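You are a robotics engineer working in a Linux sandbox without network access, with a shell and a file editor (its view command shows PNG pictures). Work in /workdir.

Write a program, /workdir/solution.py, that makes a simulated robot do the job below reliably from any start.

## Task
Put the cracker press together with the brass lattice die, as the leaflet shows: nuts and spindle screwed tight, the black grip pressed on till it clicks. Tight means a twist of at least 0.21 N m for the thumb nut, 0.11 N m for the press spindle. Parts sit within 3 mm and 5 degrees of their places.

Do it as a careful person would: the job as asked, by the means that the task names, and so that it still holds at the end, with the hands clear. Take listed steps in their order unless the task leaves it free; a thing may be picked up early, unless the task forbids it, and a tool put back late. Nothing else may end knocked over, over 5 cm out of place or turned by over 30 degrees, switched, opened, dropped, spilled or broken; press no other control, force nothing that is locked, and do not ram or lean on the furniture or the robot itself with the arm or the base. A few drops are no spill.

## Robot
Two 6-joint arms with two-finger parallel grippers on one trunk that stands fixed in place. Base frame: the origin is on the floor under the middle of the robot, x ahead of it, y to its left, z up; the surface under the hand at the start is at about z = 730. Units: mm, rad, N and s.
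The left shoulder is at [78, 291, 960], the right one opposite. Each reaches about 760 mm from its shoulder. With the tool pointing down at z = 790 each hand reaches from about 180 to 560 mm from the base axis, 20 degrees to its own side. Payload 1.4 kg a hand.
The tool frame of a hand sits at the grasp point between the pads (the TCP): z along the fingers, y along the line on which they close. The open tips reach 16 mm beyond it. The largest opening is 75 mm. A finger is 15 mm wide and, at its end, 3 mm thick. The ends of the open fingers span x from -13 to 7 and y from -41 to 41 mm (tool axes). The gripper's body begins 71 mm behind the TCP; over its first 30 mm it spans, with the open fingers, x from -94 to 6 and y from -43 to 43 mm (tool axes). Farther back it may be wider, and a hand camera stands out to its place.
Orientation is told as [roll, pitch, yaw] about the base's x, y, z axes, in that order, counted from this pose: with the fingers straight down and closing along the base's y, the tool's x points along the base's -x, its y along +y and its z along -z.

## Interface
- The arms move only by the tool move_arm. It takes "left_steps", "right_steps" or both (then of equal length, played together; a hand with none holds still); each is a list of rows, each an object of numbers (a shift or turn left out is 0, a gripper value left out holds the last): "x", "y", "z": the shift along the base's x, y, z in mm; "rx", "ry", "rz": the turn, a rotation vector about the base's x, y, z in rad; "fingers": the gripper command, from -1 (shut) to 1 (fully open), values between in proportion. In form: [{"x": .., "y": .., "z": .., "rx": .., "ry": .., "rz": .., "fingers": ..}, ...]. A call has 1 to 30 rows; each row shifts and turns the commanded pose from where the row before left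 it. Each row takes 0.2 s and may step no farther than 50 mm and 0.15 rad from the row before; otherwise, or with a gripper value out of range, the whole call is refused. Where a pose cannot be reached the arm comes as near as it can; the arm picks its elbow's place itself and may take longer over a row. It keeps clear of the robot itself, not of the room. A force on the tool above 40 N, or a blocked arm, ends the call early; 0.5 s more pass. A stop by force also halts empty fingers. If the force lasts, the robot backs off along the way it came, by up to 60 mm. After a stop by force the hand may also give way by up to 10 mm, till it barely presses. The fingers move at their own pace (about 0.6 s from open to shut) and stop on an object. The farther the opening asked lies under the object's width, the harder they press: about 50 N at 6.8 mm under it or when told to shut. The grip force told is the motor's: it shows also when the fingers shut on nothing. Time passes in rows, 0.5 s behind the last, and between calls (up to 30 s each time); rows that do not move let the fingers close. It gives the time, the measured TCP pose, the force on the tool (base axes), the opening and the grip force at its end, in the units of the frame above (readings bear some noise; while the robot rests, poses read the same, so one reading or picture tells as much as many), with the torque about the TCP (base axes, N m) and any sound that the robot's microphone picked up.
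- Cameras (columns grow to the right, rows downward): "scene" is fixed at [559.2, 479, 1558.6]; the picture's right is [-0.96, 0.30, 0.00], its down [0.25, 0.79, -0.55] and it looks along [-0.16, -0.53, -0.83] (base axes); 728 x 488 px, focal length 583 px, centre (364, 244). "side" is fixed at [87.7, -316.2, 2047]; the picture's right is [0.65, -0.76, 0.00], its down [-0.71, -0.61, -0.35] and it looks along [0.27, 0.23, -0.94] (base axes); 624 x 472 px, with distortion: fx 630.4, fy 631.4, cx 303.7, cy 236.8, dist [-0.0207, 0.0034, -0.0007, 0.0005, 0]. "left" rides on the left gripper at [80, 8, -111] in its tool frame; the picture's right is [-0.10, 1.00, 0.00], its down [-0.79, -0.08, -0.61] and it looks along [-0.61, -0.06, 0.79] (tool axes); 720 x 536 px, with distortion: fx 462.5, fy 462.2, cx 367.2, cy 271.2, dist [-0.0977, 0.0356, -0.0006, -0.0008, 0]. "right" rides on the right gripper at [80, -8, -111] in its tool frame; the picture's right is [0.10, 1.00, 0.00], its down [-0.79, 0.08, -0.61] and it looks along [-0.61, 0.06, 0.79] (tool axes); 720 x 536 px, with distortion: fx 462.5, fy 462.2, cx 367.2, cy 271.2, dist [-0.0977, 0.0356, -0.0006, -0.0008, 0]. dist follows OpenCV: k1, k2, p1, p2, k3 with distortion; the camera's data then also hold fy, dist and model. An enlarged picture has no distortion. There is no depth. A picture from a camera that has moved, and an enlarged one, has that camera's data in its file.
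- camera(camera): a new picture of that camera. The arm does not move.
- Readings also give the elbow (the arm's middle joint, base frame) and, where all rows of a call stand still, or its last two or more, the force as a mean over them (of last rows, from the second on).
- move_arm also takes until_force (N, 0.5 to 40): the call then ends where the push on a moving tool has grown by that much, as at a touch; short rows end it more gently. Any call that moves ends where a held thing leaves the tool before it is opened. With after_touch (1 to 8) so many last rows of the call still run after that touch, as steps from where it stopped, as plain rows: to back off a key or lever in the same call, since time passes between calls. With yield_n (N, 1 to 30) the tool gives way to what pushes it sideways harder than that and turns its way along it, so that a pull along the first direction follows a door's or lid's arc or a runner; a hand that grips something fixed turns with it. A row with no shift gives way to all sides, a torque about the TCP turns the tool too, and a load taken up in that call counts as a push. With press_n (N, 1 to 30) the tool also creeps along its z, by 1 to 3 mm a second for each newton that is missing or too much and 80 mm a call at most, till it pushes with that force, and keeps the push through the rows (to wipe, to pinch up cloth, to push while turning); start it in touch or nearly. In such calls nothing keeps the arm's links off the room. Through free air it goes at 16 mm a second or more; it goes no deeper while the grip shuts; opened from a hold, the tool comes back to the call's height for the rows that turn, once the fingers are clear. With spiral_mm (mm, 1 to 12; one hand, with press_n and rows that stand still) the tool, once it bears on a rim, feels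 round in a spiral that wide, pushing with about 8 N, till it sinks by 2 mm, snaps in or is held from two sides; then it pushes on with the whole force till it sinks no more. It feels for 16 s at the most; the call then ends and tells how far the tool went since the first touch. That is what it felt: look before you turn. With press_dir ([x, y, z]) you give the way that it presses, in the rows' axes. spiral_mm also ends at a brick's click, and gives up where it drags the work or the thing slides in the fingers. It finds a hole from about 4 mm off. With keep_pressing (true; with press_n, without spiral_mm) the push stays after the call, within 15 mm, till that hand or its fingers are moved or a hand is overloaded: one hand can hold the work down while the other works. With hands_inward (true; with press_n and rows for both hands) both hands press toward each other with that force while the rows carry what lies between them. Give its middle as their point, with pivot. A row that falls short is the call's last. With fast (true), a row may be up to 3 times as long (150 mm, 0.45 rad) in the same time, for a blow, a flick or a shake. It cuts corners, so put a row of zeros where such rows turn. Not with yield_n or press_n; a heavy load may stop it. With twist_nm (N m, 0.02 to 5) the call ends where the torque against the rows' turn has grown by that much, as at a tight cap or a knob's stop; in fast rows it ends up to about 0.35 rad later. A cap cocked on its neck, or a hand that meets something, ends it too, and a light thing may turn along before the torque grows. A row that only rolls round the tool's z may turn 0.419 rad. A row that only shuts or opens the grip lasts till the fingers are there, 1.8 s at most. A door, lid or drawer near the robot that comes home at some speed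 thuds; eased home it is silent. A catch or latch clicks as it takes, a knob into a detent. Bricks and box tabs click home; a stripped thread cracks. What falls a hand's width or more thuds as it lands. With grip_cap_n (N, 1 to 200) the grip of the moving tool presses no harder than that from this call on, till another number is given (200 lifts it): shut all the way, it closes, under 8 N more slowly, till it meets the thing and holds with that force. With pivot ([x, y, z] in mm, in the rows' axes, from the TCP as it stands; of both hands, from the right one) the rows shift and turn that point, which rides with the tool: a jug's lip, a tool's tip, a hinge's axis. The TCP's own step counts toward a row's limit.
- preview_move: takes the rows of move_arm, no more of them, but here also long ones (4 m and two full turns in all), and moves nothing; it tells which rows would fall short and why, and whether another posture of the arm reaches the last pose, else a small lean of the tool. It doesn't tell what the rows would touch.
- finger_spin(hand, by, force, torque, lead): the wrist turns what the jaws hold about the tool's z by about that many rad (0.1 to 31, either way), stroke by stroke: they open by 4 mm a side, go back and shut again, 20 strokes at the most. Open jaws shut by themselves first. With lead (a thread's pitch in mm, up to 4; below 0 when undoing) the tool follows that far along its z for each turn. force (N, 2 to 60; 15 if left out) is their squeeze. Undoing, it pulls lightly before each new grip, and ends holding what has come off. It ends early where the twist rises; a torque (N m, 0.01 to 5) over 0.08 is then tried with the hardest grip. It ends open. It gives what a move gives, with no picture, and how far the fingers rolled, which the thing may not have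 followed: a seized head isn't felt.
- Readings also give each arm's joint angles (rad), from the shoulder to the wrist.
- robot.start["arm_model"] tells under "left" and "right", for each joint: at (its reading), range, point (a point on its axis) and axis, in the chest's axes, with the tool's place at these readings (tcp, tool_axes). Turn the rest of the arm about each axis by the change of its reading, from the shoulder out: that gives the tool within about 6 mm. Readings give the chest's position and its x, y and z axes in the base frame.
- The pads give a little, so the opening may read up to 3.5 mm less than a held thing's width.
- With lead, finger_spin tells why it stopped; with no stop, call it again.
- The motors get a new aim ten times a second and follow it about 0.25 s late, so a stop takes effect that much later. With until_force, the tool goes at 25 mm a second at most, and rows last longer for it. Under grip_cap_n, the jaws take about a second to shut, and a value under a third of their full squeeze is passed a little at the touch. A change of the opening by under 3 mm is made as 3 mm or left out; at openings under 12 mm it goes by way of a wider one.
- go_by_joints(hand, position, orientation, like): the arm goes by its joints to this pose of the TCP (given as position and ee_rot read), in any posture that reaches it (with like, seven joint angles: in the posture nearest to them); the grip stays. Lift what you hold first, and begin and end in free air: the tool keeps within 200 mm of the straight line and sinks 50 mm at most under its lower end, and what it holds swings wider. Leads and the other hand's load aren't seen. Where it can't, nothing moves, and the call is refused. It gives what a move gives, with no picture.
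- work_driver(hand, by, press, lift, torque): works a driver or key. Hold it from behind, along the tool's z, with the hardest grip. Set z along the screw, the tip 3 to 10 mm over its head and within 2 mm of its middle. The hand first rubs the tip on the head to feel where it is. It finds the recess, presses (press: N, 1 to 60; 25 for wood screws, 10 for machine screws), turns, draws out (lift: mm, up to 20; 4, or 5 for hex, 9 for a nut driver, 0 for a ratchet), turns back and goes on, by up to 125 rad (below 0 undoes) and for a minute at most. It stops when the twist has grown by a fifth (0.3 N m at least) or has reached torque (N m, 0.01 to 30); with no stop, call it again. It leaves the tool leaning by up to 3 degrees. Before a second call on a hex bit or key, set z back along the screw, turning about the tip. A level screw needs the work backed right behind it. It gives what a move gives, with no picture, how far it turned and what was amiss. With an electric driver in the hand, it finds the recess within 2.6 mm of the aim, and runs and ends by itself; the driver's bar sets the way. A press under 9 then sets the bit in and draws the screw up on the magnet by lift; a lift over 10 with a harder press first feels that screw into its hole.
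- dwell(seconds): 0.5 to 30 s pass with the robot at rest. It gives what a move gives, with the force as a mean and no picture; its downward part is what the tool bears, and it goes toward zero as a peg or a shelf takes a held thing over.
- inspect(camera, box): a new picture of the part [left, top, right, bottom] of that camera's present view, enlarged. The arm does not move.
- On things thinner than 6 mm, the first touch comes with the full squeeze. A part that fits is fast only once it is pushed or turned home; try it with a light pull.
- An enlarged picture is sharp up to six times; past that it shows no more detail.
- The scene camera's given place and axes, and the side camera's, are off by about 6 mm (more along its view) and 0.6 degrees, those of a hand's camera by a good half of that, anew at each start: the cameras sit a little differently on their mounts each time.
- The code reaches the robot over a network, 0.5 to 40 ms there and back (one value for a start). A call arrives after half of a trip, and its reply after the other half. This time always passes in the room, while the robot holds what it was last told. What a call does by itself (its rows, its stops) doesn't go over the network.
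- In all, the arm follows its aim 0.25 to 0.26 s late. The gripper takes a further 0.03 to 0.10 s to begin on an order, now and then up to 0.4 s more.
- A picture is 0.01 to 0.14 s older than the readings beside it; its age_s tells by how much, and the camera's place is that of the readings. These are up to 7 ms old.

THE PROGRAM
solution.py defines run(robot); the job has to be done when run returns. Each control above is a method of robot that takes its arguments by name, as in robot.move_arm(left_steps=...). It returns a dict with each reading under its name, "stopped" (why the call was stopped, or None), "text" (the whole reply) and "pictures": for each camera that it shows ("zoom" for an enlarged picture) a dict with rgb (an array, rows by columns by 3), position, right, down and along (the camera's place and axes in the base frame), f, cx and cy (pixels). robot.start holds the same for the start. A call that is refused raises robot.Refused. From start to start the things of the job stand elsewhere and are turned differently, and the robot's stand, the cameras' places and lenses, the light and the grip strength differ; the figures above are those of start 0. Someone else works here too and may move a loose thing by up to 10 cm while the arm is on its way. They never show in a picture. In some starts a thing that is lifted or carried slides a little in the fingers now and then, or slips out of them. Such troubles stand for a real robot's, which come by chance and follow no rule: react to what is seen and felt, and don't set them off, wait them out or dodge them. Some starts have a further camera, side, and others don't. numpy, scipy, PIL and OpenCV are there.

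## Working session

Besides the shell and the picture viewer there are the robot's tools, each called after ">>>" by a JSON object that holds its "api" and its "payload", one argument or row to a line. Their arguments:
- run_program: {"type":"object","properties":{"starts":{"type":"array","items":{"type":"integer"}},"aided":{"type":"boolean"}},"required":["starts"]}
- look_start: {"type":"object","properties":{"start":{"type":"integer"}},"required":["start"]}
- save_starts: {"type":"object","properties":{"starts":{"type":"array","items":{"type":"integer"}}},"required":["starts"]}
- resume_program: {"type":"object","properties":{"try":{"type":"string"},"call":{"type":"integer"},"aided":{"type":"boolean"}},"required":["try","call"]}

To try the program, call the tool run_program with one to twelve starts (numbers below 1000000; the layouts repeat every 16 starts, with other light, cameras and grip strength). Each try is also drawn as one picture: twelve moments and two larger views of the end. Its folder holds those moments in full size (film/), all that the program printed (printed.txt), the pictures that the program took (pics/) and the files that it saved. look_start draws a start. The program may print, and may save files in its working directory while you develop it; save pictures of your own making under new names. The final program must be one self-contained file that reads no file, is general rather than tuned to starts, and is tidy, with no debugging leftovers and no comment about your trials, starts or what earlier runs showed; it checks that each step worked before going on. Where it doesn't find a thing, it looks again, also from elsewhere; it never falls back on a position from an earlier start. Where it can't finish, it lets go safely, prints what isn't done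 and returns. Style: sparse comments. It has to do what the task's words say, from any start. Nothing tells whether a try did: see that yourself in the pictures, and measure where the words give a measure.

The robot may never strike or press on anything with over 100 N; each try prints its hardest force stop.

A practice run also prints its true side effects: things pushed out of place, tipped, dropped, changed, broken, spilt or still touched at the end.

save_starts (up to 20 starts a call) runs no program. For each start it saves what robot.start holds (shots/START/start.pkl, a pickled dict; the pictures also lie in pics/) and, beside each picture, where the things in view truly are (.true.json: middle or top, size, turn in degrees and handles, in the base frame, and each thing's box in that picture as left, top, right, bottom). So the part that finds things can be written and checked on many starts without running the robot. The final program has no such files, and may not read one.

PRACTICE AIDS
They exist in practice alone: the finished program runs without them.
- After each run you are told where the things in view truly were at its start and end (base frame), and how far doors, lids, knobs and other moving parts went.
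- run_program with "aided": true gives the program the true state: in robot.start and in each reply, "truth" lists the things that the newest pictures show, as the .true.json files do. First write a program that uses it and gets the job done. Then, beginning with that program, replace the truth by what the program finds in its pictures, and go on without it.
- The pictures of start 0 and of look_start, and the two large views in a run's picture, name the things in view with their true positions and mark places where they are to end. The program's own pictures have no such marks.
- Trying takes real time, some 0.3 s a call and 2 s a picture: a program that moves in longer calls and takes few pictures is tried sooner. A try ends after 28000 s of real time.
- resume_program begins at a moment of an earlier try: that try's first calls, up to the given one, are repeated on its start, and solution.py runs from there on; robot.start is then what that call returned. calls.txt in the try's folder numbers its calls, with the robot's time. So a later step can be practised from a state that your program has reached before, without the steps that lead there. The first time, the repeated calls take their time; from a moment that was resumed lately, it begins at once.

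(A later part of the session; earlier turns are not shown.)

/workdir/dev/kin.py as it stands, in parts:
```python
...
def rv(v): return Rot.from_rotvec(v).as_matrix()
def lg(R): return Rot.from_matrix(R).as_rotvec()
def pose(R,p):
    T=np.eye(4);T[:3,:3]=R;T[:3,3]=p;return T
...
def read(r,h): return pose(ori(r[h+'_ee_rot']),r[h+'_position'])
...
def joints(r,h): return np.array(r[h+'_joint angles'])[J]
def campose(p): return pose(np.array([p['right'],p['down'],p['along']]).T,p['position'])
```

```bash
cd /workdir; d=$(ls -d runs/* | tail -1); head -30 $d/log.txt; cat > dev/mont.py <<'E'
import cv2,numpy as np
def mont(ims,cols,w,fn,labels=None,rgb=True):
    out=[]
    h=int(w*.745)
    for k,i in enumerate(ims):
        o=np.zeros((h,w,3),np.uint8); s=min(h/i.shape[0],w/i.shape[1]); i=cv2.resize(np.ascontiguousarray(i),None,fx=s,fy=s,interpolation=cv2.INTER_AREA if s<1 else cv2.INTER_CUBIC)[:h,:w]; o[:i.shape[0],:i.shape[1]]=i
        cv2.putText(o,str(labels[k] if labels else k),(4,16),0,.55,(0,255,255),1); out.append(o)
    while len(out)%cols: out.append(np.zeros_like(out[0]))
    m=np.vstack([np.hstack(out[i:i+cols]) for i in range(0,len(out),cols)])
    cv2.imwrite(fn,m[...,::-1] if rgb else m)
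E
python3 -c "
import sys,pickle; sys.path.insert(0,'dev')
from mont import *
L=pickle.load(open('$d/log.pkl','rb'))['log']
mont([l['pic']['rgb'] for l in L[:52:4]][:12],4,380,'tmp/a.png')
mont([l['pic']['rgb'] for l in L[53:]],4,380,'tmp/b.png')
"
```

```text
right 1 [ 0.39 -0.44  0.91] [-0.12  0.24 -0.18] [0.5, 2.1, 1.0]
right 2 [-2.4   0.36 -0.18] [0.22 0.08 0.45] [-1.2, -2.5, -1.2]
right 3 [-2.18  0.03  4.62] [ 0.08 -0.49 -0.5 ] [1.0, 1.0, -0.1]
right 4 [ 0.86  1.38 -0.11] [-0.04 -0.19 -0.2 ] [-2.4, -0.6, -2.1]
right 5 [-1.17 -0.12 -0.58] [-0.05  0.49 -0.15] [0.4, 0.7, 1.7]
right 6 [-0.8   1.32  0.03] [ 0.03 -0.3   0.17] [3.4, 1.1, 2.9]
right 7 [-1.21  0.25 -2.26] [ 0.2   0.08 -0.06] [-1.5, -1.5, -0.6]
right 8 [ 1.5   1.85 -0.88] [ 0.08  0.1  -0.26] [-3.2, 1.3, -1.6]
right 9 [-0.76 -0.1  -0.56] [0.23 0.06 0.32] [0.2, -1.7, -1.1]
right 10 [-2.26 -0.13  2.84] [ 0.01 -0.22 -0.23] [-2.8, 0.4, -1.4]
right 11 [ 3.36  3.81 -0.39] [-0.03  0.39  0.08] [0.6, 1.3, 1.2]
right 12 [0.52 1.69 3.5 ] [0.06 0.1  0.02] [-2.0, 1.5, -0.4]
right 13 [2.8  2.12 4.31] [ 0.11 -0.28  0.19] [0.7, -1.1, 0.8]
right 14 [-0.76  1.04 -0.22] [-0.17  0.12 -0.32] [-1.9, 0.3, -1.6]
right 15 [-0.31  2.38 -1.9 ] [ 0.11 -0.06  0.  ] [-2.8, 2.9, -0.5]
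right 16 [0.28 1.4  0.95] [ 0.08 -0.08 -0.02] [-0.2, -2.8, -1.4]
right 17 [2.02 1.55 0.77] [ 0.21  0.21 -0.2 ] [1.4, 1.5, 0.6]
right 18 [0.73 2.71 3.32] [-0.04  0.11 -0.12] [0.1, 0.3, 1.8]
right 19 [1.2  0.94 0.6 ] [0.22 0.02 0.04] [0.0, -1.8, -0.3]
right 20 [ 3.38  2.29 -0.09] [ 0.   -0.21  0.01] [-0.6, 1.4, 0.1]
right 21 [ 2.73  0.58 -0.71] [-0.06 -0.06 -0.02] [-1.6, -2.3, -1.6]
right 22 [-2.09  0.97  1.1 ] [ 0.12 -0.22  0.07] [-0.3, 0.5, 0.6]
right 23 [-1.49  2.57  2.19] [ 0.38 -0.11 -0.07] [1.0, 0.3, 1.5]
right 24 [-1.84  0.72  3.38] [ 0.26 -0.07 -0.1 ] [1.5, 0.5, 0.7]
right 25 [0.37 3.41 1.77] [-0.02 -0.08 -0.2 ] [-1.3, 1.1, -1.1]
right 26 [ 0.74  0.89 -1.7 ] [ 0.02 -0.02  0.02] [-1.4, -0.6, -1.3]
left 1 [-1.75  2.04  0.02] [ 0.22  0.27 -0.23] [-0.6, 1.7, -0.9]
left 2 [ 0.72 -1.87  0.61] [0.25 0.04 0.35] [0.0, -1.3, 0.2]
left 3 [-0.02 -0.39  0.12] [-0.02  0.01 -0.46] [-0.4, 0.9, -1.1]
left 4 [0.92 0.79 1.07] [ 0.32 -0.33  0.  ] [-0.8, 2.2, -2.3]
```

View /workdir/tmp/a.png

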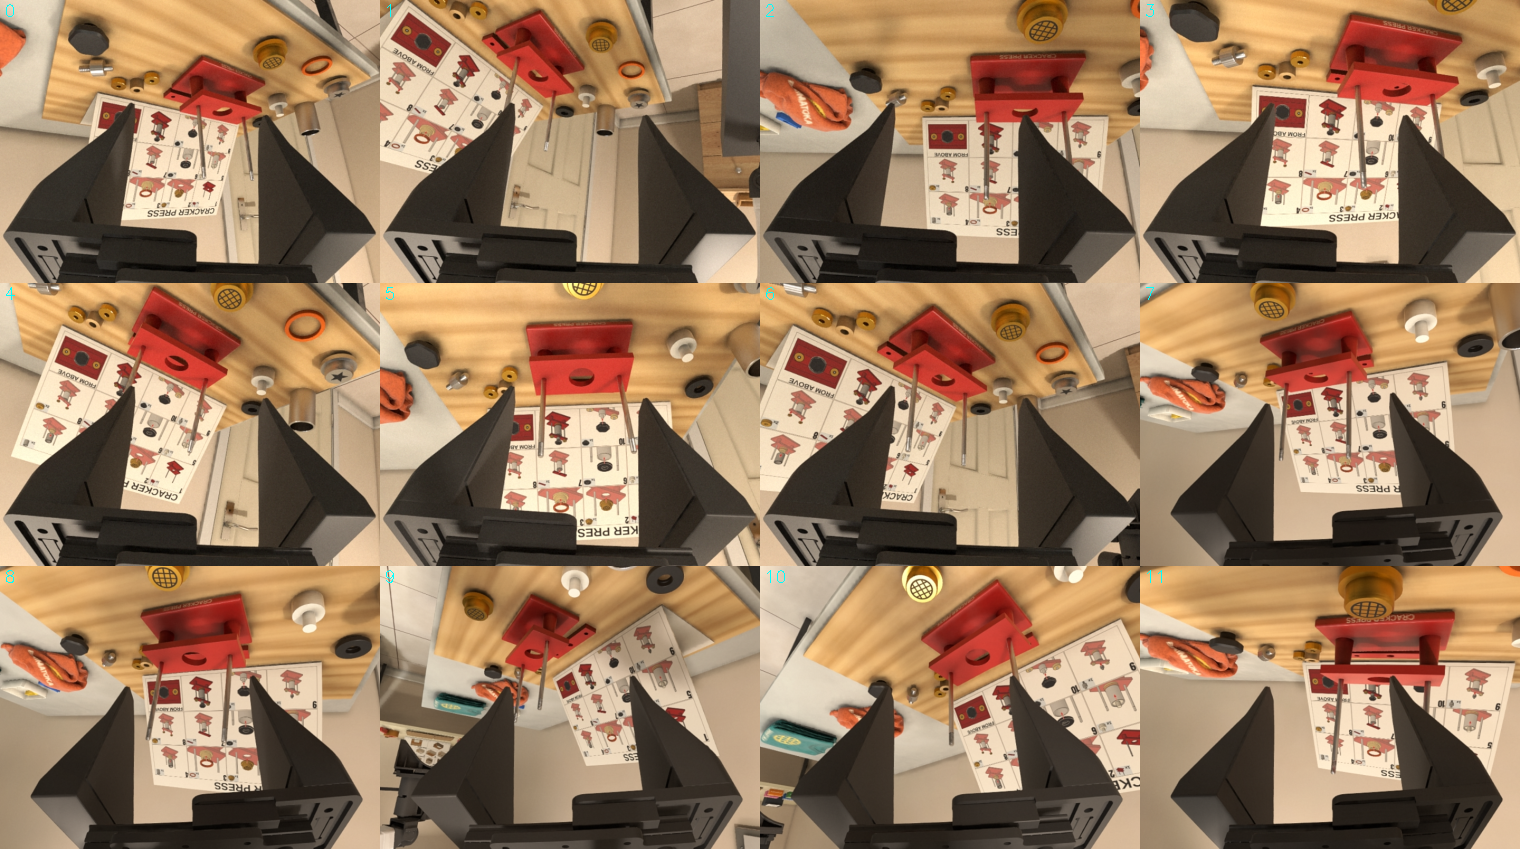

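View /workdir/tmp/b.png

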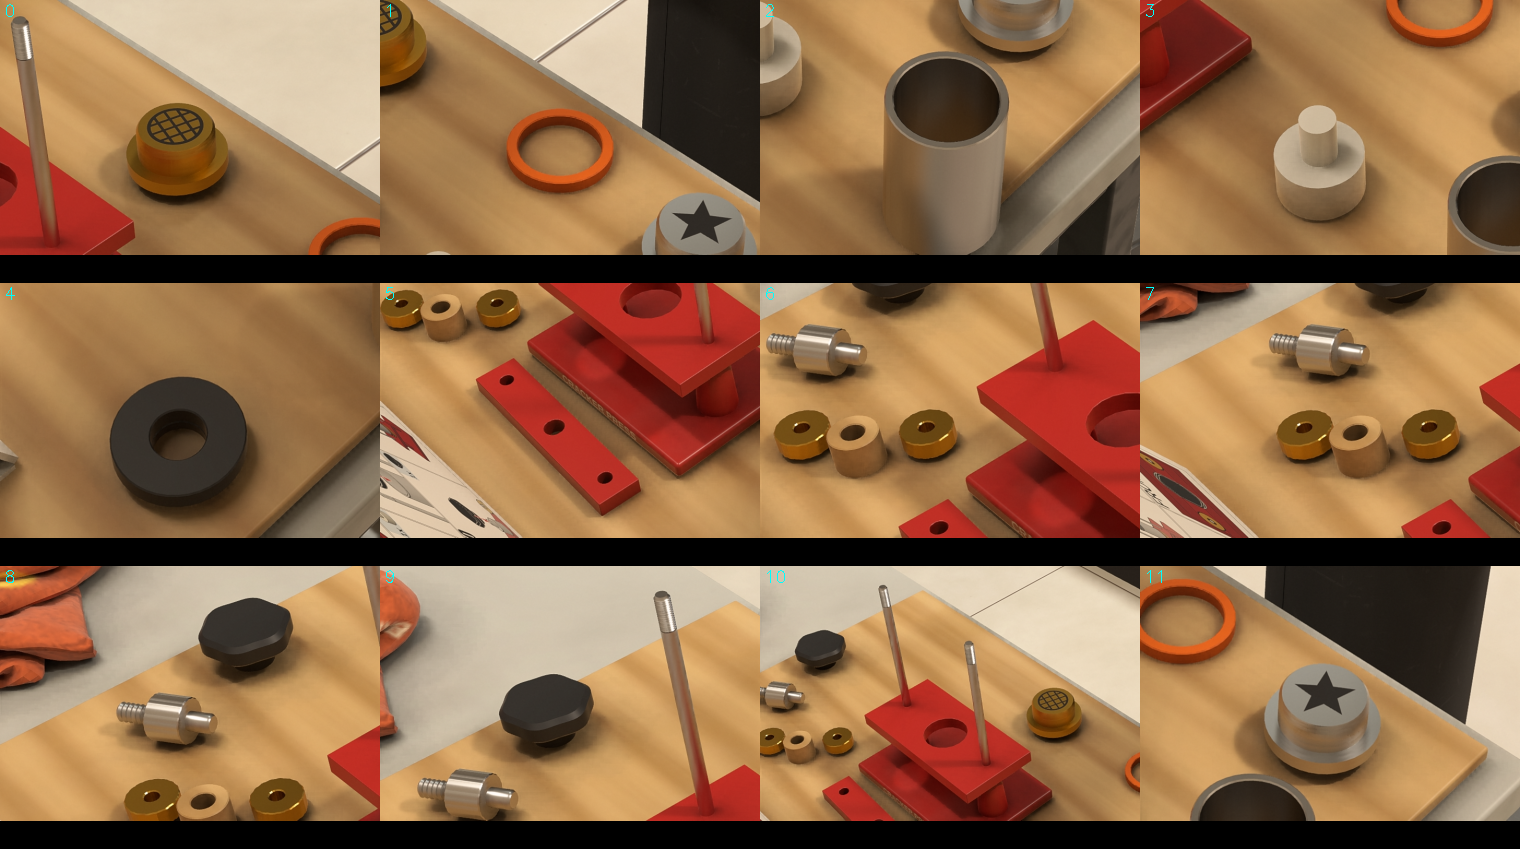

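```bash
cd /workdir; cat > dev/vis.py <<'E'
from kin import *
import cv2
from scipy.ndimage import map_coordinates
inv=np.linalg.inv
def ap(T,X): return np.asarray(X)@T[:3,:3].T+T[:3,3]
def nudge(T,d): return pose(rv(d[3:])@T[:3,:3],T[:3,3]+d[:3])
def diff(A,B): return np.r_[A[:3,3]-B[:3,3],lg(A[:3,:3]@B[:3,:3].T)]
def ortho(T):
    u,_,v=np.linalg.svd(T[:3,:3]); return pose(u@v,T[:3,3])
class View:
    def __init__(s,p,T=None):
        s.rgb=p['rgb']; s.T=ortho(campose(p)) if T is None else T
        s.f=np.array([p['f'],p.get('fy',p['f'])]); s.c=np.array([p['cx'],p['cy']])-.5; s.dist=np.array(p.get('dist',np.zeros(5)),float)
        s.h,s.w=s.rgb.shape[:2]; s.img=cv2.GaussianBlur(np.sqrt(s.rgb.astype(np.float32)+8)*16,(0,0),.7)
    def px(s,X):
        C=(np.asarray(X)-s.T[:3,3])@s.T[:3,:3]; z=np.maximum(C[...,2],1); x=np.clip(C[...,0]/z,-1.5,1.5); y=np.clip(C[...,1]/z,-1.5,1.5)
        k1,k2,p1,p2,k3=s.dist; r=x*x+y*y; g=1+r*(k1+r*(k2+r*k3))
        return np.stack([x*g+2*p1*x*y+p2*(r+2*x*x),y*g+p1*(r+2*y*y)+2*p2*x*y],-1)*s.f+s.c
    def ray(s,uv):
        K=np.array([[s.f[0],0,s.c[0]],[0,s.f[1],s.c[1]],[0,0,1]])
        n=cv2.undistortPoints(np.asarray(uv,float).reshape(-1,1,2),K,s.dist).reshape(-1,2)
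        return np.c_[n,np.ones(len(n))]@s.T[:3,:3].T
    def onplane(s,uv,z):
        d=s.ray(uv); return s.T[:3,3]+d*((z-s.T[2,3])/d[:,2])[:,None]
    def at(s,uv,img=None):
        uv=np.asarray(uv,np.float32); m=uv.reshape(-1,uv.shape[-2],2) if uv.ndim>2 else uv[None]
        o=cv2.remap(s.img if img is None else img,m[...,0],m[...,1],cv2.INTER_LINEAR,borderMode=cv2.BORDER_REPLICATE)
        return o.reshape(uv.shape[:-1]+o.shape[2:])
def cyl(r,z0,z1,bore=0,x=0,y=0): return dict(r=r,z=(z0,z1),c=np.array([x,y],float),holes=[(x,y,bore)] if bore else [])
def box(hx,hy,z0,z1,holes=()): return dict(half=(hx,hy),z=(z0,z1),c=np.zeros(2),holes=list(holes))
def _slab(p,d,lo,hi):
    d=np.where(np.abs(d)<1e-9,1e-9,d); a=(lo-p)/d;b=(hi-p)/d; return np.minimum(a,b),np.maximum(a,b)
def _tube(P,D,c,r):
    o=P[:,:2]-c; a=(D[:,:2]**2).sum(1)+1e-12; b=(o*D[:,:2]).sum(1); q=b*b-a*((o*o).sum(1)-r*r); w=np.sqrt(np.maximum(q,0))
    return np.where(q>0,(-b-w)/a,1e9),np.where(q>0,(-b+w)/a,-1e9)
def hidden(shape,P,eye,skin=.15):
    D=eye-P; L=np.linalg.norm(D,axis=1); D=D/L[:,None]; out=np.zeros(len(P),bool)
    for s in shape:
        a,b=_slab(P[:,2],D[:,2],s['z'][0]+skin,s['z'][1]-skin); a=np.maximum(a,0); b=np.minimum(b,L)
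        spans=[_tube(P,D,s['c'],s['r']-skin)] if 'r' in s else [_slab(P[:,i],D[:,i],skin-s['half'][i],s['half'][i]-skin) for i in(0,1)]
        for lo,hi in spans: a=np.maximum(a,lo);b=np.minimum(b,hi)
        hit=b>a
        for x,y,r in s['holes']:
            lo,hi=_tube(P,D,np.array([x,y]),r+skin); hit&=~((lo<=a)&(hi>=b))
        out|=hit
    return out
def outline(shape,eye,n=1.0,counts=None):
    P=[];Tn=[];ids=[]
    def cnt(L): 
        return counts[len(P)] if counts else max(2,int(L*n))
    def seg(a,b):
        a=np.array(a,float);b=np.array(b,float);L=np.linalg.norm(b-a);k=cnt(L)
        t=(np.arange(k)+.5)/k; P.append(a+t[:,None]*(b-a));Tn.append(np.tile((b-a)/L,(k,1)))
    def circ(x,y,r,z):
        k=cnt(max(2*np.pi*r,12/n)); t=np.arange(k)*2*np.pi/k
        P.append(np.c_[x+r*np.cos(t),y+r*np.sin(t),np.full(k,z)]);Tn.append(np.c_[-np.sin(t),np.cos(t),0*t])
    for s in shape:
        z0,z1=s['z']
        if 'r' in s:
            e=eye[:2]-s['c'];a=np.arctan2(e[1],e[0]);b=np.arccos(min(1,s['r']/max(np.hypot(*e),1e-6)))
            for z in(z0,z1):circ(*s['c'],s['r'],z)
            for t in(a+b,a-b):
                p=s['c']+s['r']*np.array([np.cos(t),np.sin(t)]);seg([*p,z0],[*p,z1])
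        else:
            hx,hy=s['half'];c=[(hx,hy),(-hx,hy),(-hx,-hy),(hx,-hy)]
            for i in range(4):
                for z in(z0,z1):seg([*c[i],z],[*c[i-1],z])
                seg([*c[i],z0],[*c[i],z1])
        for x,y,r in s['holes']:
            for z in(z0,z1):circ(x,y,r,z)
    return np.vstack(P),np.vstack(Tn),[len(p) for p in P]
def samples(v,shape,T,others=(),mask=None,n=None):
    eye=ap(inv(T),v.T[:3,3]); n=n or min(2,v.f[0]/np.linalg.norm(eye)/4)
    P,Tn,cnt=outline(shape,eye,n); ok=~hidden(shape,P,eye); X=ap(T,P)
    for sh,To in others:
        I=inv(To); ok&=~hidden(sh,ap(I,X),ap(I,v.T[:3,3]),-.5)
    u=v.px(X); t=v.px(X+Tn@T[:3,:3].T*.1)-u; L=np.linalg.norm(t,axis=1); t/=L[:,None]+1e-12
    ok&=(u[:,0]>3)&(u[:,0]<v.w-4)&(u[:,1]>3)&(u[:,1]<v.h-4)
    if mask is not None: ok&=v.at(u,mask)<.5
    return P[ok],u[ok],np.c_[-t[ok,1],t[ok,0]],ok,cnt
def profile(v,u,nrm,R):
    k=np.arange(-R-1,R+2,1.); t=np.c_[nrm[:,1],-nrm[:,0]]
    g=u[:,None]+k[None,:,None]*nrm[:,None]
    I=sum(v.at(g+a*t[:,None]) for a in(-1.2,0,1.2))/3
    return np.linalg.norm(I[:,2:]-I[:,:-2],axis=2)/2
def match(v,u,nrm,sig):
    R=int(np.ceil(2.5*sig))+1; G=profile(v,u,nrm,R); m=G[:,1:-1]
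    peak=(m>=G[:,:-2])&(m>G[:,2:]); off=np.arange(-R+1,R)+.5*(G[:,:-2]-G[:,2:])/np.minimum(G[:,:-2]-2*m+G[:,2:],-1e-6)*peak
    w=peak*m**2/(m**2+16)*m**.3*np.exp(-.5*(off/sig)**2); i=w.argmax(1); a=np.arange(len(u))
    return off[a,i],(m[a,i]**2/(m[a,i]**2+16))*(w[a,i]>0)
def jac(v,X,nrm,o):
    u=v.px(X); G=np.stack([((v.px(X+e*.05)-u)*nrm).sum(1)/.05 for e in np.eye(3)],1)
    return np.c_[G,np.cross(X-o,G)]
def fit(v,shape,T,sigs=(6,4,3,2,1.5,1,1),prior=None,others=(),mask=None):
    T0=T; Pi=np.diag(1/np.array([30,30,30,.2,.2,.2])**2) if prior is None else prior
    for sig in sigs:
        P,u,nrm,_,_=samples(v,shape,T,others,mask)
        if len(P)<8: return T,0,Pi
        off,w0=match(v,u,nrm,sig); A=jac(v,ap(T,P),nrm,T[:3,3]); d=np.zeros(6); e0=diff(T,T0)
        for _ in range(5):
            r=off-A@d; w=w0/(1+(r/(.6*sig))**2)**2; H=(A*w[:,None]).T@A/(4*sig*sig)
            d=np.linalg.solve(H+Pi,A.T@(w*off)/(4*sig*sig)-Pi@e0)
        T=nudge(T,d)
    return T,float(np.mean(w0*(np.abs(off-A@d)<1))),H
def draw(v,items,scale=1,crop=None):
    im=cv2.resize(v.rgb,None,fx=scale,fy=scale,interpolation=cv2.INTER_CUBIC); U=[]
    for sh,T in items:
        _,u,_,_,_=samples(v,sh,T,[o for o in items if o[0] is not sh]); U.append(u)
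        for p in (u+.5)*scale-.5: cv2.circle(im,(int(round(p[0]*16)),int(round(p[1]*16))),10,(0,255,0),-1,cv2.LINE_AA,4)
    if crop is not None:
        U=np.vstack(U)*scale; a=np.maximum(U.min(0)-crop,0).astype(int);b=(U.max(0)+crop).astype(int); im=im[a[1]:b[1],a[0]:b[0]]
    return im
def red(v):
    c=cv2.GaussianBlur(v.rgb.astype(np.float32),(0,0),1)+4
    return ((c[...,0]>2.1*c[...,1])&(c[...,2]>.7*c[...,1])).astype(np.float32)
def stand(b=14,p0=58,p1=70,hx=35,hy=75,hole=21,rod=4,ry=60,pr=12,py=55,top=208,bx=55,by=85):
    return [box(bx,by,0,b),box(hx,hy,p0,p1,[(0,0,hole)])]+[cyl(pr,b,p0,0,0,s*py) for s in(1,-1)]+[cyl(rod,p1,top,0,0,s*ry) for s in(1,-1)]
E
cat > tmp/t1.py <<'E'
import sys; sys.path.insert(0,'dev')
from vis import *; from mont import *
L=pickle.load(open('runs/004_start8/log.pkl','rb'))['log']
S=pose(np.eye(3),[485,-25,742])
v=View([l for l in L if l['tag']=='press stand'][0]['pic'])
sh=stand()
T,sc,H=fit(v,sh[:1],S,sigs=(15,12,8,6,4,3,2,1),prior=np.diag(1/np.array([10,10,10,.01,.01,.01])**2),others=[(sh[1:],S)]); print(sc,diff(T,S))
cv2.imwrite('tmp/a.png',draw(v,[(sh,T)],2,30)[...,::-1])
E
python3 tmp/t1.py
```

```text
0.2868123948574066 [-5.11987924e+00 -7.52324345e-01  3.03539839e+00  3.01631719e-03
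 -4.27228129e-04  6.12557055e-03]
```

View /workdir/tmp/a.png

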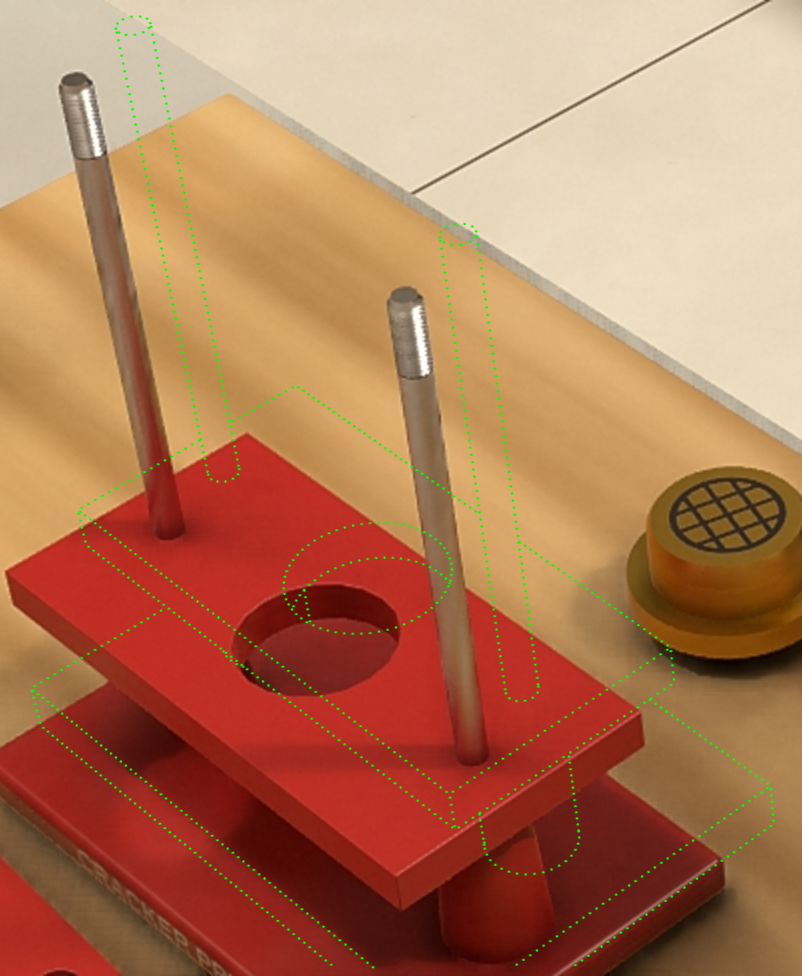

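```bash
cd /workdir; cat >> dev/vis.py <<'E'
def corners(s):
    if 'r' in s:
        t=np.arange(24)*np.pi/12; xy=s['c']+s['r']*np.c_[np.cos(t),np.sin(t)]
    else: xy=np.array([(1,1),(1,-1),(-1,-1),(-1,1)])*np.array(s['half'])
    return np.vstack([np.c_[xy,np.full(len(xy),z)] for z in s['z']])
def paint(v,shape,T,k=1,pad=0):
    m=np.zeros((v.h//k+2*pad,v.w//k+2*pad),np.uint8)
    for s in shape: cv2.fillConvexPoly(m,cv2.convexHull(np.round((v.px(ap(T,corners(s)))/k+pad)*8).astype(np.int32)),1,8,3)
    return m
def coarse(v,shape,T,reach,mask=None,rolls=(-.1,-.05,0,.05,.1),zooms=(-.05,0,.05)):
    k=2; m=red(v)*2-1
    if mask is not None: m*=1-mask
    R=int(reach/k); m=cv2.resize(m,(v.w//k,v.h//k),interpolation=cv2.INTER_AREA); m=cv2.copyMakeBorder(m,R,R,R,R,cv2.BORDER_CONSTANT,value=0)
    eye=v.T[:3,3]; d=T[:3,3]-eye; best=(-1e9,)
    for a in rolls:
        for z in zooms:
            T1=nudge(T,np.r_[d*z,a*d/np.linalg.norm(d)]); t=paint(v,shape,T1,k).astype(np.float32)
            c=cv2.matchTemplate(m,t,cv2.TM_CCORR); _,s,_,at=cv2.minMaxLoc(c)
            if s>best[0]: best=(s,T1,(np.array(at)-R)*k,s/max(t.sum(),1))
    _,T1,sh,q=best; u=v.px(T1[:3,3]); a,b=v.ray([u,u+sh]); w=np.cross(a,b); w=rv(w/(np.linalg.norm(w)+1e-12)*np.arctan2(np.linalg.norm(w),a@b))
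    return pose(w@T1[:3,:3],eye+w@(T1[:3,3]-eye)),q
def bundle(vs,Ts,make,par,free,masks=None,sigs=(3,2,2,1.5,1,1,1),priors=None,others=None):
    par=dict(par); T0=list(Ts); Ts=list(Ts)
    for sig in sigs:
        sh=make(**par); n=len(free); H=np.eye(n)*.01; g=np.zeros(n); keep=[]; res=[]
        for i,(v,T) in enumerate(zip(vs,Ts)):
            P,u,nrm,ok,cnt=samples(v,sh,T,others[i] if others else (),masks[i] if masks else None)
            off,w0=match(v,u,nrm,sig); A=jac(v,ap(T,P),nrm,T[:3,3]); eye=ap(inv(T),v.T[:3,3])
            B=np.stack([((v.px(ap(T,outline(make(**{**par,k:par[k]+.02}),eye,1,cnt)[0][ok]))-u)*nrm).sum(1)/.02 for k in free],1)
            w=w0/(1+(off/(.8*sig))**2)**2; res.append(np.mean(w0*(np.abs(off)<.7)))
            Pi=np.eye(6)*1e-4 if priors is None else priors[i]
            Ha=inv((A*w[:,None]).T@A+Pi); C=(A*w[:,None]).T@B; ga=A.T@(w*off)-Pi@diff(T,T0[i])
            H+=(B*w[:,None]).T@B-C.T@Ha@C; g+=B.T@(w*off)-C.T@Ha@ga; keep.append((Ha,C,ga))
        d=np.linalg.solve(H,g)
        for k,x in zip(free,d): par[k]+=x
        Ts=[nudge(T,Ha@(ga-C@d)) for T,(Ha,C,ga) in zip(Ts,keep)]
    return par,Ts,res,np.sqrt(np.diag(inv(H)))*.5
E
cat > tmp/t1.py <<'E'
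import sys; sys.path.insert(0,'dev')
from vis import *; from mont import *
np.set_printoptions(precision=2,suppress=True,linewidth=170)
L=pickle.load(open('runs/004_start8/log.pkl','rb'))['log']
S=pose(np.eye(3),[485,-25,742])
par=dict(b=14,p0=58,p1=70,hx=37,hy=75,hole=21,rod=4.5,ry=60,pr=12,py=55,top=208,bx=55,by=85)
vs=[View(l['pic']) for l in L[:52]]
masks={}
for h,a in(('right',0),('left',26)):
    m=np.median([v.rgb.max(2) for v in vs[a:a+26]],0)<75
    masks[h]=cv2.dilate(m.astype(np.uint8),np.ones((7,7))).astype(np.float32)
M=[masks[l['cam']] for l in L[:52]]
sh=stand(**par);Ts=[]
for v,m in zip(vs,M):
    T,q=coarse(v,sh[:4],S,70,m); T,sc,H=fit(v,sh,T,mask=m); Ts.append(T)
free=[k for k in par if k not in('by',)]
for it in range(3):
    par,Ts,res,sd=bundle(vs,Ts,stand,par,free,M)
    print({k:round(float(x),2) for k,x in par.items()}); print(np.array(res))
    Ts=[fit(v,stand(**par),T,mask=m)[0] for v,T,m in zip(vs,Ts,M)]
print(sd)
pickle.dump((par,Ts,res),open('tmp/ba.pkl','wb'))
mont([draw(vs[i],[(stand(**par),Ts[i])],3,20) for i in(12,20,28,44)],2,740,'tmp/a.png')
E
time python3 tmp/t1.py
```

```text
{'b': 13.52, 'p0': 57.69, 'p1': 69.57, 'hx': 38.04, 'hy': 77.9, 'hole': 20.35, 'rod': 3.79, 'ry': 60.34, 'pr': 11.52, 'py': 56.43, 'top': 205.25, 'bx': 54.33, 'by': 85.0}
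[0.48 0.46 0.33 0.55 0.65 0.6  0.35 0.32 0.27 0.36 0.42 0.68 0.38 0.43 0.57 0.43 0.4  0.38 0.35 0.29 0.44 0.37 0.34 0.4  0.44 0.7  0.64 0.65 0.63 0.39 0.23 0.56 0.6
 0.58 0.55 0.59 0.37 0.62 0.56 0.59 0.55 0.66 0.51 0.65 0.26 0.59 0.6  0.57 0.19 0.3  0.65 0.54]
{'b': 12.98, 'p0': 58.29, 'p1': 70.01, 'hx': 38.38, 'hy': 78.7, 'hole': 20.5, 'rod': 3.77, 'ry': 60.74, 'pr': 12.32, 'py': 58.67, 'top': 205.63, 'bx': 53.65, 'by': 85.0}
[0.49 0.5  0.63 0.66 0.68 0.66 0.45 0.51 0.43 0.67 0.73 0.66 0.37 0.47 0.59 0.39 0.42 0.38 0.36 0.25 0.47 0.38 0.39 0.35 0.71 0.71 0.71 0.69 0.67 0.46 0.31 0.6  0.63
 0.63 0.59 0.65 0.35 0.62 0.64 0.67 0.6  0.64 0.58 0.63 0.32 0.66 0.75 0.69 0.39 0.66 0.72 0.64]
{'b': 12.57, 'p0': 59.0, 'p1': 70.68, 'hx': 38.47, 'hy': 78.89, 'hole': 20.53, 'rod': 3.77, 'ry': 60.87, 'pr': 12.98, 'py': 60.06, 'top': 206.62, 'bx': 53.29, 'by': 85.0}
[0.47 0.47 0.64 0.69 0.67 0.67 0.47 0.72 0.73 0.66 0.73 0.64 0.38 0.48 0.61 0.41 0.4  0.41 0.35 0.25 0.7  0.65 0.38 0.35 0.71 0.71 0.73 0.69 0.69 0.65 0.35 0.58 0.62
 0.64 0.59 0.64 0.36 0.64 0.66 0.7  0.6  0.65 0.6  0.55 0.35 0.71 0.72 0.69 0.66 0.67 0.71 0.67]
[0.03 0.04 0.04 0.02 0.02 0.02 0.01 0.02 0.02 0.03 0.07 0.02]
real	0m26.442s
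user	0m25.781s
sys	0m0.395s
```

View /workdir/tmp/a.png

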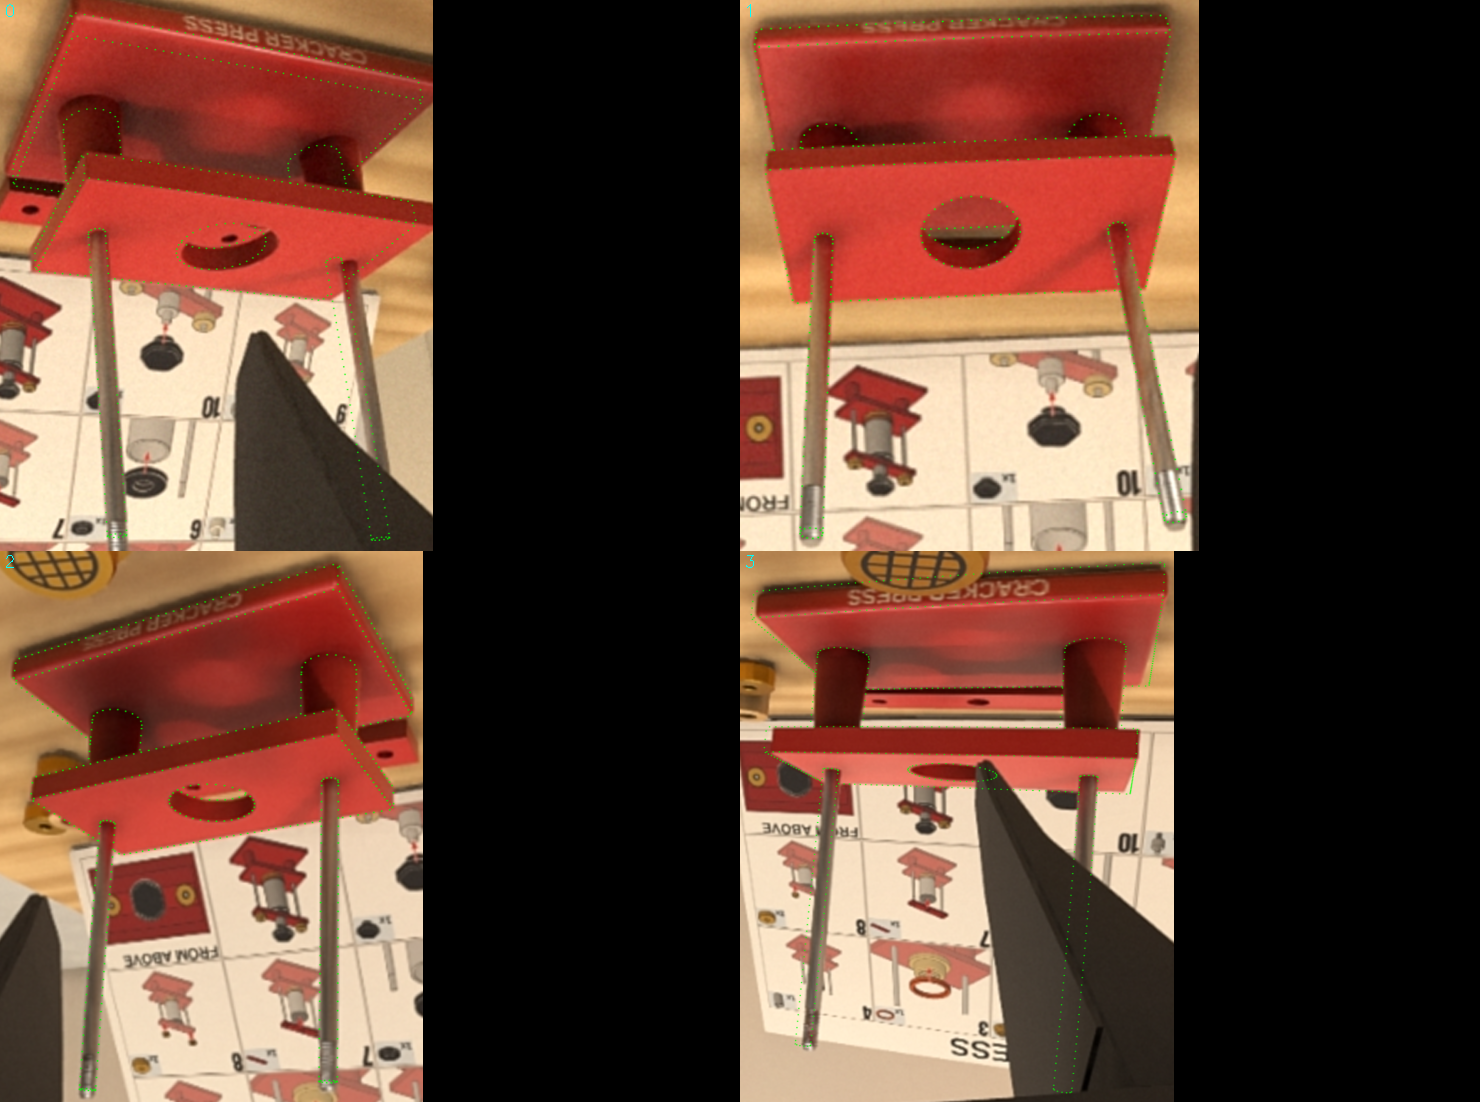

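```bash
cd /workdir; cat > tmp/t1.py <<'E'
import sys,copy; sys.path.insert(0,'dev')
from vis import *; from mont import *
np.set_printoptions(precision=2,suppress=True,linewidth=170)
L=pickle.load(open('runs/004_start8/log.pkl','rb'))['log']
S=pose(np.eye(3),[485,-25,742])
par=dict(b=12,p0=60,p1=72,hx=39,hy=80,hole=21,rod=4,ry=62,pr=13,py=62,top=209.5,bx=55,by=85)
vs=[View(l['pic']) for l in L[:52]]
masks={}
for h,a in(('right',0),('left',26)):
    m=np.median([v.rgb.max(2) for v in vs[a:a+26]],0)<75
    masks[h]=cv2.dilate(m.astype(np.uint8),np.ones((7,7))).astype(np.float32)
M=[masks[l['cam']] for l in L[:52]]
sh=stand(**par);Ts=[];sc0=[]
for v,m in zip(vs,M):
    T,q=coarse(v,sh[:4],S,70,m)
    w=copy.copy(v); w.img=cv2.GaussianBlur(red(v),(0,0),1)[...,None].repeat(3,2)*40
    T1=fit(w,sh[:4],T,sigs=(10,8,6,4,3),mask=m)[0]
    c=[fit(v,sh,X,sigs=s,mask=m) for X,s in((T,(6,4,3,2,1.5,1,1)),(T1,(3,2,1.5,1,1)))]
    sc0.append([x[1] for x in c]); Ts.append(max(c,key=lambda x:x[1])[0])
print(np.array(sc0).T)
free=[k for k in par if k not in('ry',)]
for it in range(2):
    par,Ts,res,sd=bundle(vs,Ts,stand,par,free,M,sigs=(2,1.5,1,1,1))
    print({k:round(float(x),2) for k,x in par.items()}); print(np.array(res))
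pickle.dump((par,Ts,res),open('tmp/ba.pkl','wb'))
for i,T in enumerate(Ts):
    E=S@inv(T); Tt=read(L[i]['read'],L[i]['cam']); d=diff(E@Tt,Tt)
    if i%3==0: print(i,d[:3],np.degrees(d[3:]),joints(L[i]['read'],L[i]['cam']))
E
time python3 tmp/t1.py
```

```text
[[0.75 0.62 0.63 0.75 0.75 0.71 0.78 0.77 0.33 0.79 0.6  0.77 0.8  0.77 0.69 0.53 0.49 0.41 0.38 0.3  0.62 0.79 0.7  0.75 0.75 0.7  0.73 0.77 0.36 0.48 0.55 0.76 0.7
  0.52 0.69 0.35 0.67 0.76 0.72 0.77 0.76 0.73 0.8  0.75 0.34 0.78 0.78 0.73 0.22 0.68 0.77 0.5 ]
 [0.61 0.72 0.48 0.74 0.72 0.71 0.78 0.77 0.72 0.79 0.74 0.74 0.8  0.61 0.54 0.64 0.69 0.51 0.38 0.48 0.8  0.41 0.7  0.75 0.74 0.69 0.74 0.41 0.71 0.75 0.81 0.77 0.7
  0.77 0.69 0.38 0.68 0.76 0.41 0.76 0.77 0.74 0.8  0.75 0.36 0.77 0.79 0.73 0.37 0.66 0.77 0.78]]
{'b': 10.33, 'p0': 59.13, 'p1': 70.94, 'hx': 39.13, 'hy': 80.34, 'hole': 20.89, 'rod': 3.85, 'ry': 62.0, 'pr': 13.38, 'py': 61.89, 'top': 209.09, 'bx': 55.64, 'by': 86.72}
[0.72 0.85 0.49 0.6  0.78 0.57 0.82 0.71 0.74 0.79 0.78 0.78 0.68 0.76 0.63 0.73 0.75 0.38 0.36 0.36 0.79 0.71 0.71 0.72 0.79 0.8  0.77 0.78 0.63 0.73 0.8  0.73 0.68
 0.77 0.68 0.29 0.64 0.75 0.71 0.78 0.72 0.71 0.77 0.7  0.25 0.8  0.69 0.68 0.31 0.77 0.8  0.76]
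{'b': 9.97, 'p0': 58.92, 'p1': 70.71, 'hx': 39.13, 'hy': 80.34, 'hole': 20.89, 'rod': 3.84, 'ry': 62.0, 'pr': 13.32, 'py': 61.91, 'top': 208.88, 'bx': 55.76, 'by': 86.89}
[0.77 0.86 0.47 0.58 0.78 0.56 0.84 0.75 0.81 0.78 0.78 0.78 0.78 0.83 0.65 0.77 0.8  0.38 0.36 0.35 0.83 0.77 0.76 0.76 0.8  0.81 0.79 0.79 0.75 0.74 0.79 0.72 0.68
 0.77 0.67 0.29 0.64 0.76 0.74 0.78 0.71 0.72 0.74 0.73 0.28 0.8  0.68 0.67 0.32 0.76 0.82 0.75]
0 [-6.12 -6.33  1.59] [ 1.95  2.96 -1.08] [-0.05 -0.64  2.32  0.95  1.19 -0.47]
3 [-0.85 -2.48 24.86] [-1.67  4.68 -2.17] [ 0.21  0.21  1.26  1.32  1.39 -0.45]
6 [ -0.6  -12.78   0.84] [-1.76  2.82 -1.66] [0.92 0.33 1.36 1.22 1.83 0.95]
9 [-0.9  -7.24  6.82] [ 0.93  3.32 -1.51] [ 0.14  0.3   1.23  1.36  1.23 -0.74]
12 [ -2.49 -13.38  -3.08] [-0.24  3.33 -0.85] [ 0.54 -0.32  2.34  0.44  1.73  0.32]
15 [ -1.91 -14.86  -0.42] [-1.36  2.77 -1.33] [ 0.89 -0.03  1.85  0.98  1.89  0.65]
18 [-20.63 -13.2  -17.15] [-2.06 -1.09 -1.47] [ 1.11 -0.07  2.31  0.4   2.14  0.5 ]
21 [-1.9  -6.19 -0.24] [ 2.16  3.31 -0.66] [-0.13 -0.27  2.6   0.18  0.84 -0.49]
24 [-4.73 -8.74  0.23] [ 0.37  3.32 -0.93] [ 0.34 -0.38  2.18  0.78  1.34 -0.38]
27 [-16.72  12.97   4.49] [-0.86  0.39 -0.12] [ 0.79 -0.33  2.34  0.49  1.75 -0.04]
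30 [-15.55  13.63   5.79] [-1.23  0.03 -0.02] [ 0.41 -0.28  2.3   0.44  1.52 -0.17]
33 [-14.6   13.38   6.34] [-0.79  0.5   0.16] [ 0.7  -0.18  2.07  0.66  1.47 -0.2 ]
36 [-8.23 19.94 10.32] [-1.76 -0.34  1.  ] [-0.13  0.12  1.53  1.28  1.04 -0.96]
39 [-16.58   9.81   5.88] [-0.46  0.55  0.42] [1.06 0.03 1.66 0.97 1.83 0.31]
42 [-11.09  15.17   7.83] [-1.21  0.26  0.39] [ 0.38 -0.14  2.02  0.79  1.27 -0.63]
45 [-15.41   4.79   6.26] [-0.57  0.36  0.5 ] [0.86 0.48 1.24 1.13 1.85 0.56]
48 [-21.08  19.28 -24.34] [-1.84 -5.31 -1.83] [ 0.6  -0.22  2.5   0.11  1.68  0.23]
51 [-16.97  12.87   9.18] [-0.88  0.42  0.01] [ 0.71 -0.39  1.95  0.95  1.58 -0.17]
real	0m15.997s
user	0m15.628s
sys	0m0.343s
```

```bash
cd /workdir; cat > tmp/t2.py <<'E'
import sys,copy; sys.path.insert(0,'dev')
from vis import *; from mont import *
from scipy.optimize import least_squares
np.set_printoptions(precision=2,suppress=True,linewidth=170)
D=pickle.load(open('runs/004_start8/log.pkl','rb'));L=D['log']
S=pose(np.eye(3),[485,-25,743])
par,Ts,res=pickle.load(open('tmp/ba.pkl','rb'))
def grav(k,q):
    T,P,A,F=k.fk(q,True)
    pts=[((P[1]+P[2])/2,1.3,1),((P[2]+P[3])/2,1.,2),(P[3],.4,2),(P[4],.4,3),(ap(T,[-44,0,-130]),1.0,5)]
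    return np.array([sum(np.cross(c-P[i],[0,0,-9.81*m])@A[i] for c,m,l in pts if l>=i) for i in range(6)])/1000
for h,a in(('right',0),('left',26)):
    k=Kin(D['start'],h); idx=[i for i in range(a,a+26) if res[i]>.66]
    Q=[joints(L[i]['read'],h) for i in idx]; Tr=[read(L[i]['read'],h) for i in idx]; G=[grav(k,q) for q in Q]
    C=[ortho(campose(L[i]['pic'])) for i in idx]
    def f(x,mode):
        r=[]
        for q,T,c,i,g in zip(Q,Tr,C,idx,G):
            dq=x[:6]+(x[12:18]*g if mode>0 else 0)
            Tt=k.fk(q+dq)@inv(k.fk(q))@T
            cam=Tt@inv(T)@c@pose(rv(x[9:12]),x[6:9])
            Sp=c@inv(cam)@nudge(S,np.r_[x[18:21],0,0,0]*(mode>1))@pose(np.eye(3),[0,0,70]); d=diff(Ts[i]@pose(np.eye(3),[0,0,70]),Sp)
            r.append(np.r_[d[:3],np.degrees(d[3:])*3])
        return np.r_[np.ravel(r),x[:6]/.05*.3,x[6:9]/3*.3,x[9:12]/.006*.3,x[12:18]/.01*.3,x[18:]*.1]
    for mode in(0,1,2):
        o=least_squares(f,np.zeros(21),args=(mode,),loss='soft_l1',x_scale=np.r_[[.01]*6,1,1,1,[.01]*9,1,1,1]); r=o.fun[:6*len(idx)].reshape(-1,6)/[1,1,1,3,3,3]
        print(h,mode,len(idx),'rms',r.std(0),'\n  dq',np.degrees(o.x[:6]),'cam',o.x[6:9],np.degrees(o.x[9:12]),'c',np.degrees(o.x[12:18]),o.x[18:])
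    print(np.c_[r,G])
E
time python3 tmp/t2.py
```

```text
right 0 19 rms [1.27 1.21 1.68 0.14 0.14 0.11] 
  dq [-1.6   0.93 -0.79  3.07 -1.47  0.12] cam [-3.78  3.56 -2.16] [-0.22 -0.15  0.14] c [0. 0. 0. 0. 0. 0.] [0. 0. 0.]
right 1 19 rms [0.99 1.13 1.38 0.17 0.14 0.1 ] 
  dq [-1.62  0.98 -1.79  2.76 -1.53  0.12] cam [-3.82  2.44 -1.99] [-0.19 -0.17  0.07] c [ 0.   -0.    0.11  0.7  -0.39  0.  ] [0. 0. 0.]
right 2 19 rms [0.74 0.86 1.3  0.12 0.14 0.11] 
  dq [-0.77  0.97 -1.15  2.62 -1.6   0.87] cam [-0.08  1.15 -0.7 ] [-0.24 -0.47 -0.28] c [-0.   -0.02  0.06  0.59  0.07 -0.  ] [-4.27  7.15 -2.62]
[[ 1.2   0.54 -0.8  -0.15  0.14 -0.04  0.    1.14  6.44  0.79  0.12  0.  ]
 [-1.21  0.21  1.19  0.   -0.23  0.16  0.    8.4   6.19  0.54 -0.15  0.  ]
 [ 1.8   0.31 -1.96  0.12  0.11 -0.03  0.    1.59  6.16  0.81  0.1   0.  ]
 [ 0.18 -0.98 -0.25  0.21 -0.02  0.19  0.    8.98  6.12  0.48 -0.09  0.  ]
 [ 0.79 -0.94  1.18  0.06  0.15 -0.18  0.    2.72  6.55  1.05  0.01  0.  ]
 [ 0.49  2.02  0.59 -0.02  0.17  0.04  0.    4.83  6.15  0.52 -0.18  0.  ]
 [-0.7  -0.18 -3.26  0.32 -0.41  0.03  0.    8.61  5.95  0.48  0.12  0.  ]
 [ 0.41 -0.8  -1.   -0.02 -0.01 -0.06  0.    4.47  6.46  0.84 -0.06  0.  ]
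 [ 0.24 -0.19  0.93  0.25 -0.07 -0.07  0.    4.52  6.29  0.62  0.14  0.  ]
 [-1.34  1.2  -0.33 -0.17  0.05 -0.02  0.    3.76  6.55  0.98 -0.04  0.  ]
 [-0.13 -0.09  0.32 -0.04  0.05 -0.06  0.    3.46  6.43  0.84  0.12  0.  ]
 [ 0.21  0.55  0.57 -0.08  0.03  0.02  0.    6.    6.3   0.61 -0.1   0.  ]
 [-0.03 -0.38  0.25  0.03 -0.03 -0.02  0.    5.4   6.4   0.72 -0.13  0.  ]
 [-0.32 -0.65 -1.    0.09 -0.02  0.19  0.    7.98  6.15  0.55 -0.08  0.  ]
 [-0.31 -1.29  1.23 -0.05 -0.05 -0.23  0.    3.48  5.82  0.88  0.19  0.  ]
 [-0.23  0.14  0.6   0.11 -0.06 -0.05  0.    3.57  6.55  0.88  0.09  0.  ]
 [-0.55  0.87  1.16  0.02  0.1   0.03  0.    2.83  6.55  0.97  0.06  0.  ]
 [ 0.23 -0.66 -0.51  0.1   0.11 -0.07  0.    3.21  6.56  0.87  0.07  0.  ]
 [-0.37  1.35 -2.76 -0.03  0.13  0.14  0.    3.24  6.41  0.86  0.03  0.  ]]
left 0 22 rms [1.8  1.79 1.82 0.28 0.13 0.12] 
  dq [-0.76  0.13  0.66 -0.36 -1.36  0.06] cam [ -0.76   3.25 -21.42] [-0.69  0.25  0.1 ] c [0. 0. 0. 0. 0. 0.] [0. 0. 0.]
left 1 22 rms [1.76 1.93 1.11 0.27 0.18 0.11] 
  dq [-0.78 -0.77 -5.13  0.23 -1.29  0.06] cam [ -0.99   2.06 -19.48] [-0.75  0.18  0.05] c [ 0.    0.11  0.87 -0.05  1.19  0.  ] [0. 0. 0.]
left 2 22 rms [1.21 1.29 1.08 0.26 0.22 0.12] 
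  dq [-0.37  1.08 -7.94  0.67 -1.28  0.42] cam [ -1.38   1.14 -13.72] [-0.54  0.3   0.16] c [ 0.    0.01  1.04 -0.25 -0.31  0.  ] [ 7.23 -9.1  -0.7 ]
[[-0.1  -1.03  1.25  0.09  0.19  0.08  0.    6.64  6.39  0.72 -0.11 -0.  ]
 [ 0.82  0.1   1.41 -0.06  0.13  0.19  0.    3.61  6.52  0.94 -0.05 -0.  ]
 [ 0.72 -0.05  0.24  0.13  0.28  0.13  0.    3.77  6.57  0.93 -0.06 -0.  ]
 [-1.16 -0.13 -0.63  0.14  0.41  0.06  0.    4.64  6.61  0.93 -0.05 -0.  ]
 [-0.5  -0.69 -0.91  0.08  0.26  0.1   0.    4.08  6.55  0.99  0.01 -0.  ]
 [ 2.63  0.1  -0.89  0.2  -0.16  0.01  0.    3.63  5.94  0.57  0.18 -0.  ]
 [-0.78  0.17  0.78  0.15  0.03  0.12  0.    5.36  6.53  0.85 -0.05 -0.  ]
 [ 0.7   1.37 -0.05 -0.23  0.21  0.04  0.    5.    6.57  0.89  0.03 -0.  ]
 [-0.28 -0.73  0.3  -0.2   0.08 -0.1   0.    4.88  6.29  0.61  0.13 -0.  ]
 [ 0.45 -3.54 -1.43  0.01  0.24 -0.29  0.    4.64  6.27  0.7  -0.   -0.  ]
 [-0.49 -2.74  1.66  0.17  0.12  0.14  0.    5.09  6.33  0.69 -0.15 -0.  ]
 [-0.14  0.74  0.14 -0.15  0.11 -0.12  0.    6.7   6.42  0.77 -0.08 -0.  ]
 [ 1.12  0.24 -0.93 -0.52 -0.05 -0.24  0.    7.59  6.28  0.64 -0.01 -0.  ]
 [ 2.25 -0.9  -0.87 -0.81 -0.55 -0.08  0.    7.17  6.08  0.6   0.08 -0.  ]
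 [-0.37  0.11  0.68 -0.27  0.21 -0.07  0.    5.18  6.42  0.75  0.09 -0.  ]
 [-2.57  1.45  0.15 -0.14 -0.13 -0.1   0.    8.82  5.97  0.37  0.17 -0.  ]
 [-0.67  2.31  0.46 -0.1   0.09  0.03  0.   10.32  6.21  0.54 -0.09 -0.  ]
 [-0.52 -0.05 -0.28 -0.68 -0.25 -0.07  0.    8.76  6.03  0.53  0.07 -0.  ]
 [-1.26 -0.1  -2.87 -0.21 -0.28  0.04  0.    9.    6.09  0.61  0.13 -0.  ]
 [-0.64 -0.65  1.47 -0.05  0.24  0.03  0.    4.31  6.53  1.03 -0.01 -0.  ]
 [ 1.04  1.65  0.43 -0.07  0.16 -0.06  0.    9.52  6.15  0.53 -0.09 -0.  ]
 [ 2.12  0.74 -1.32 -0.21  0.09  0.1   0.    3.02  6.45  0.94 -0.   -0.  ]]
real	0m12.635s
user	0m12.532s
sys	0m0.113s
```

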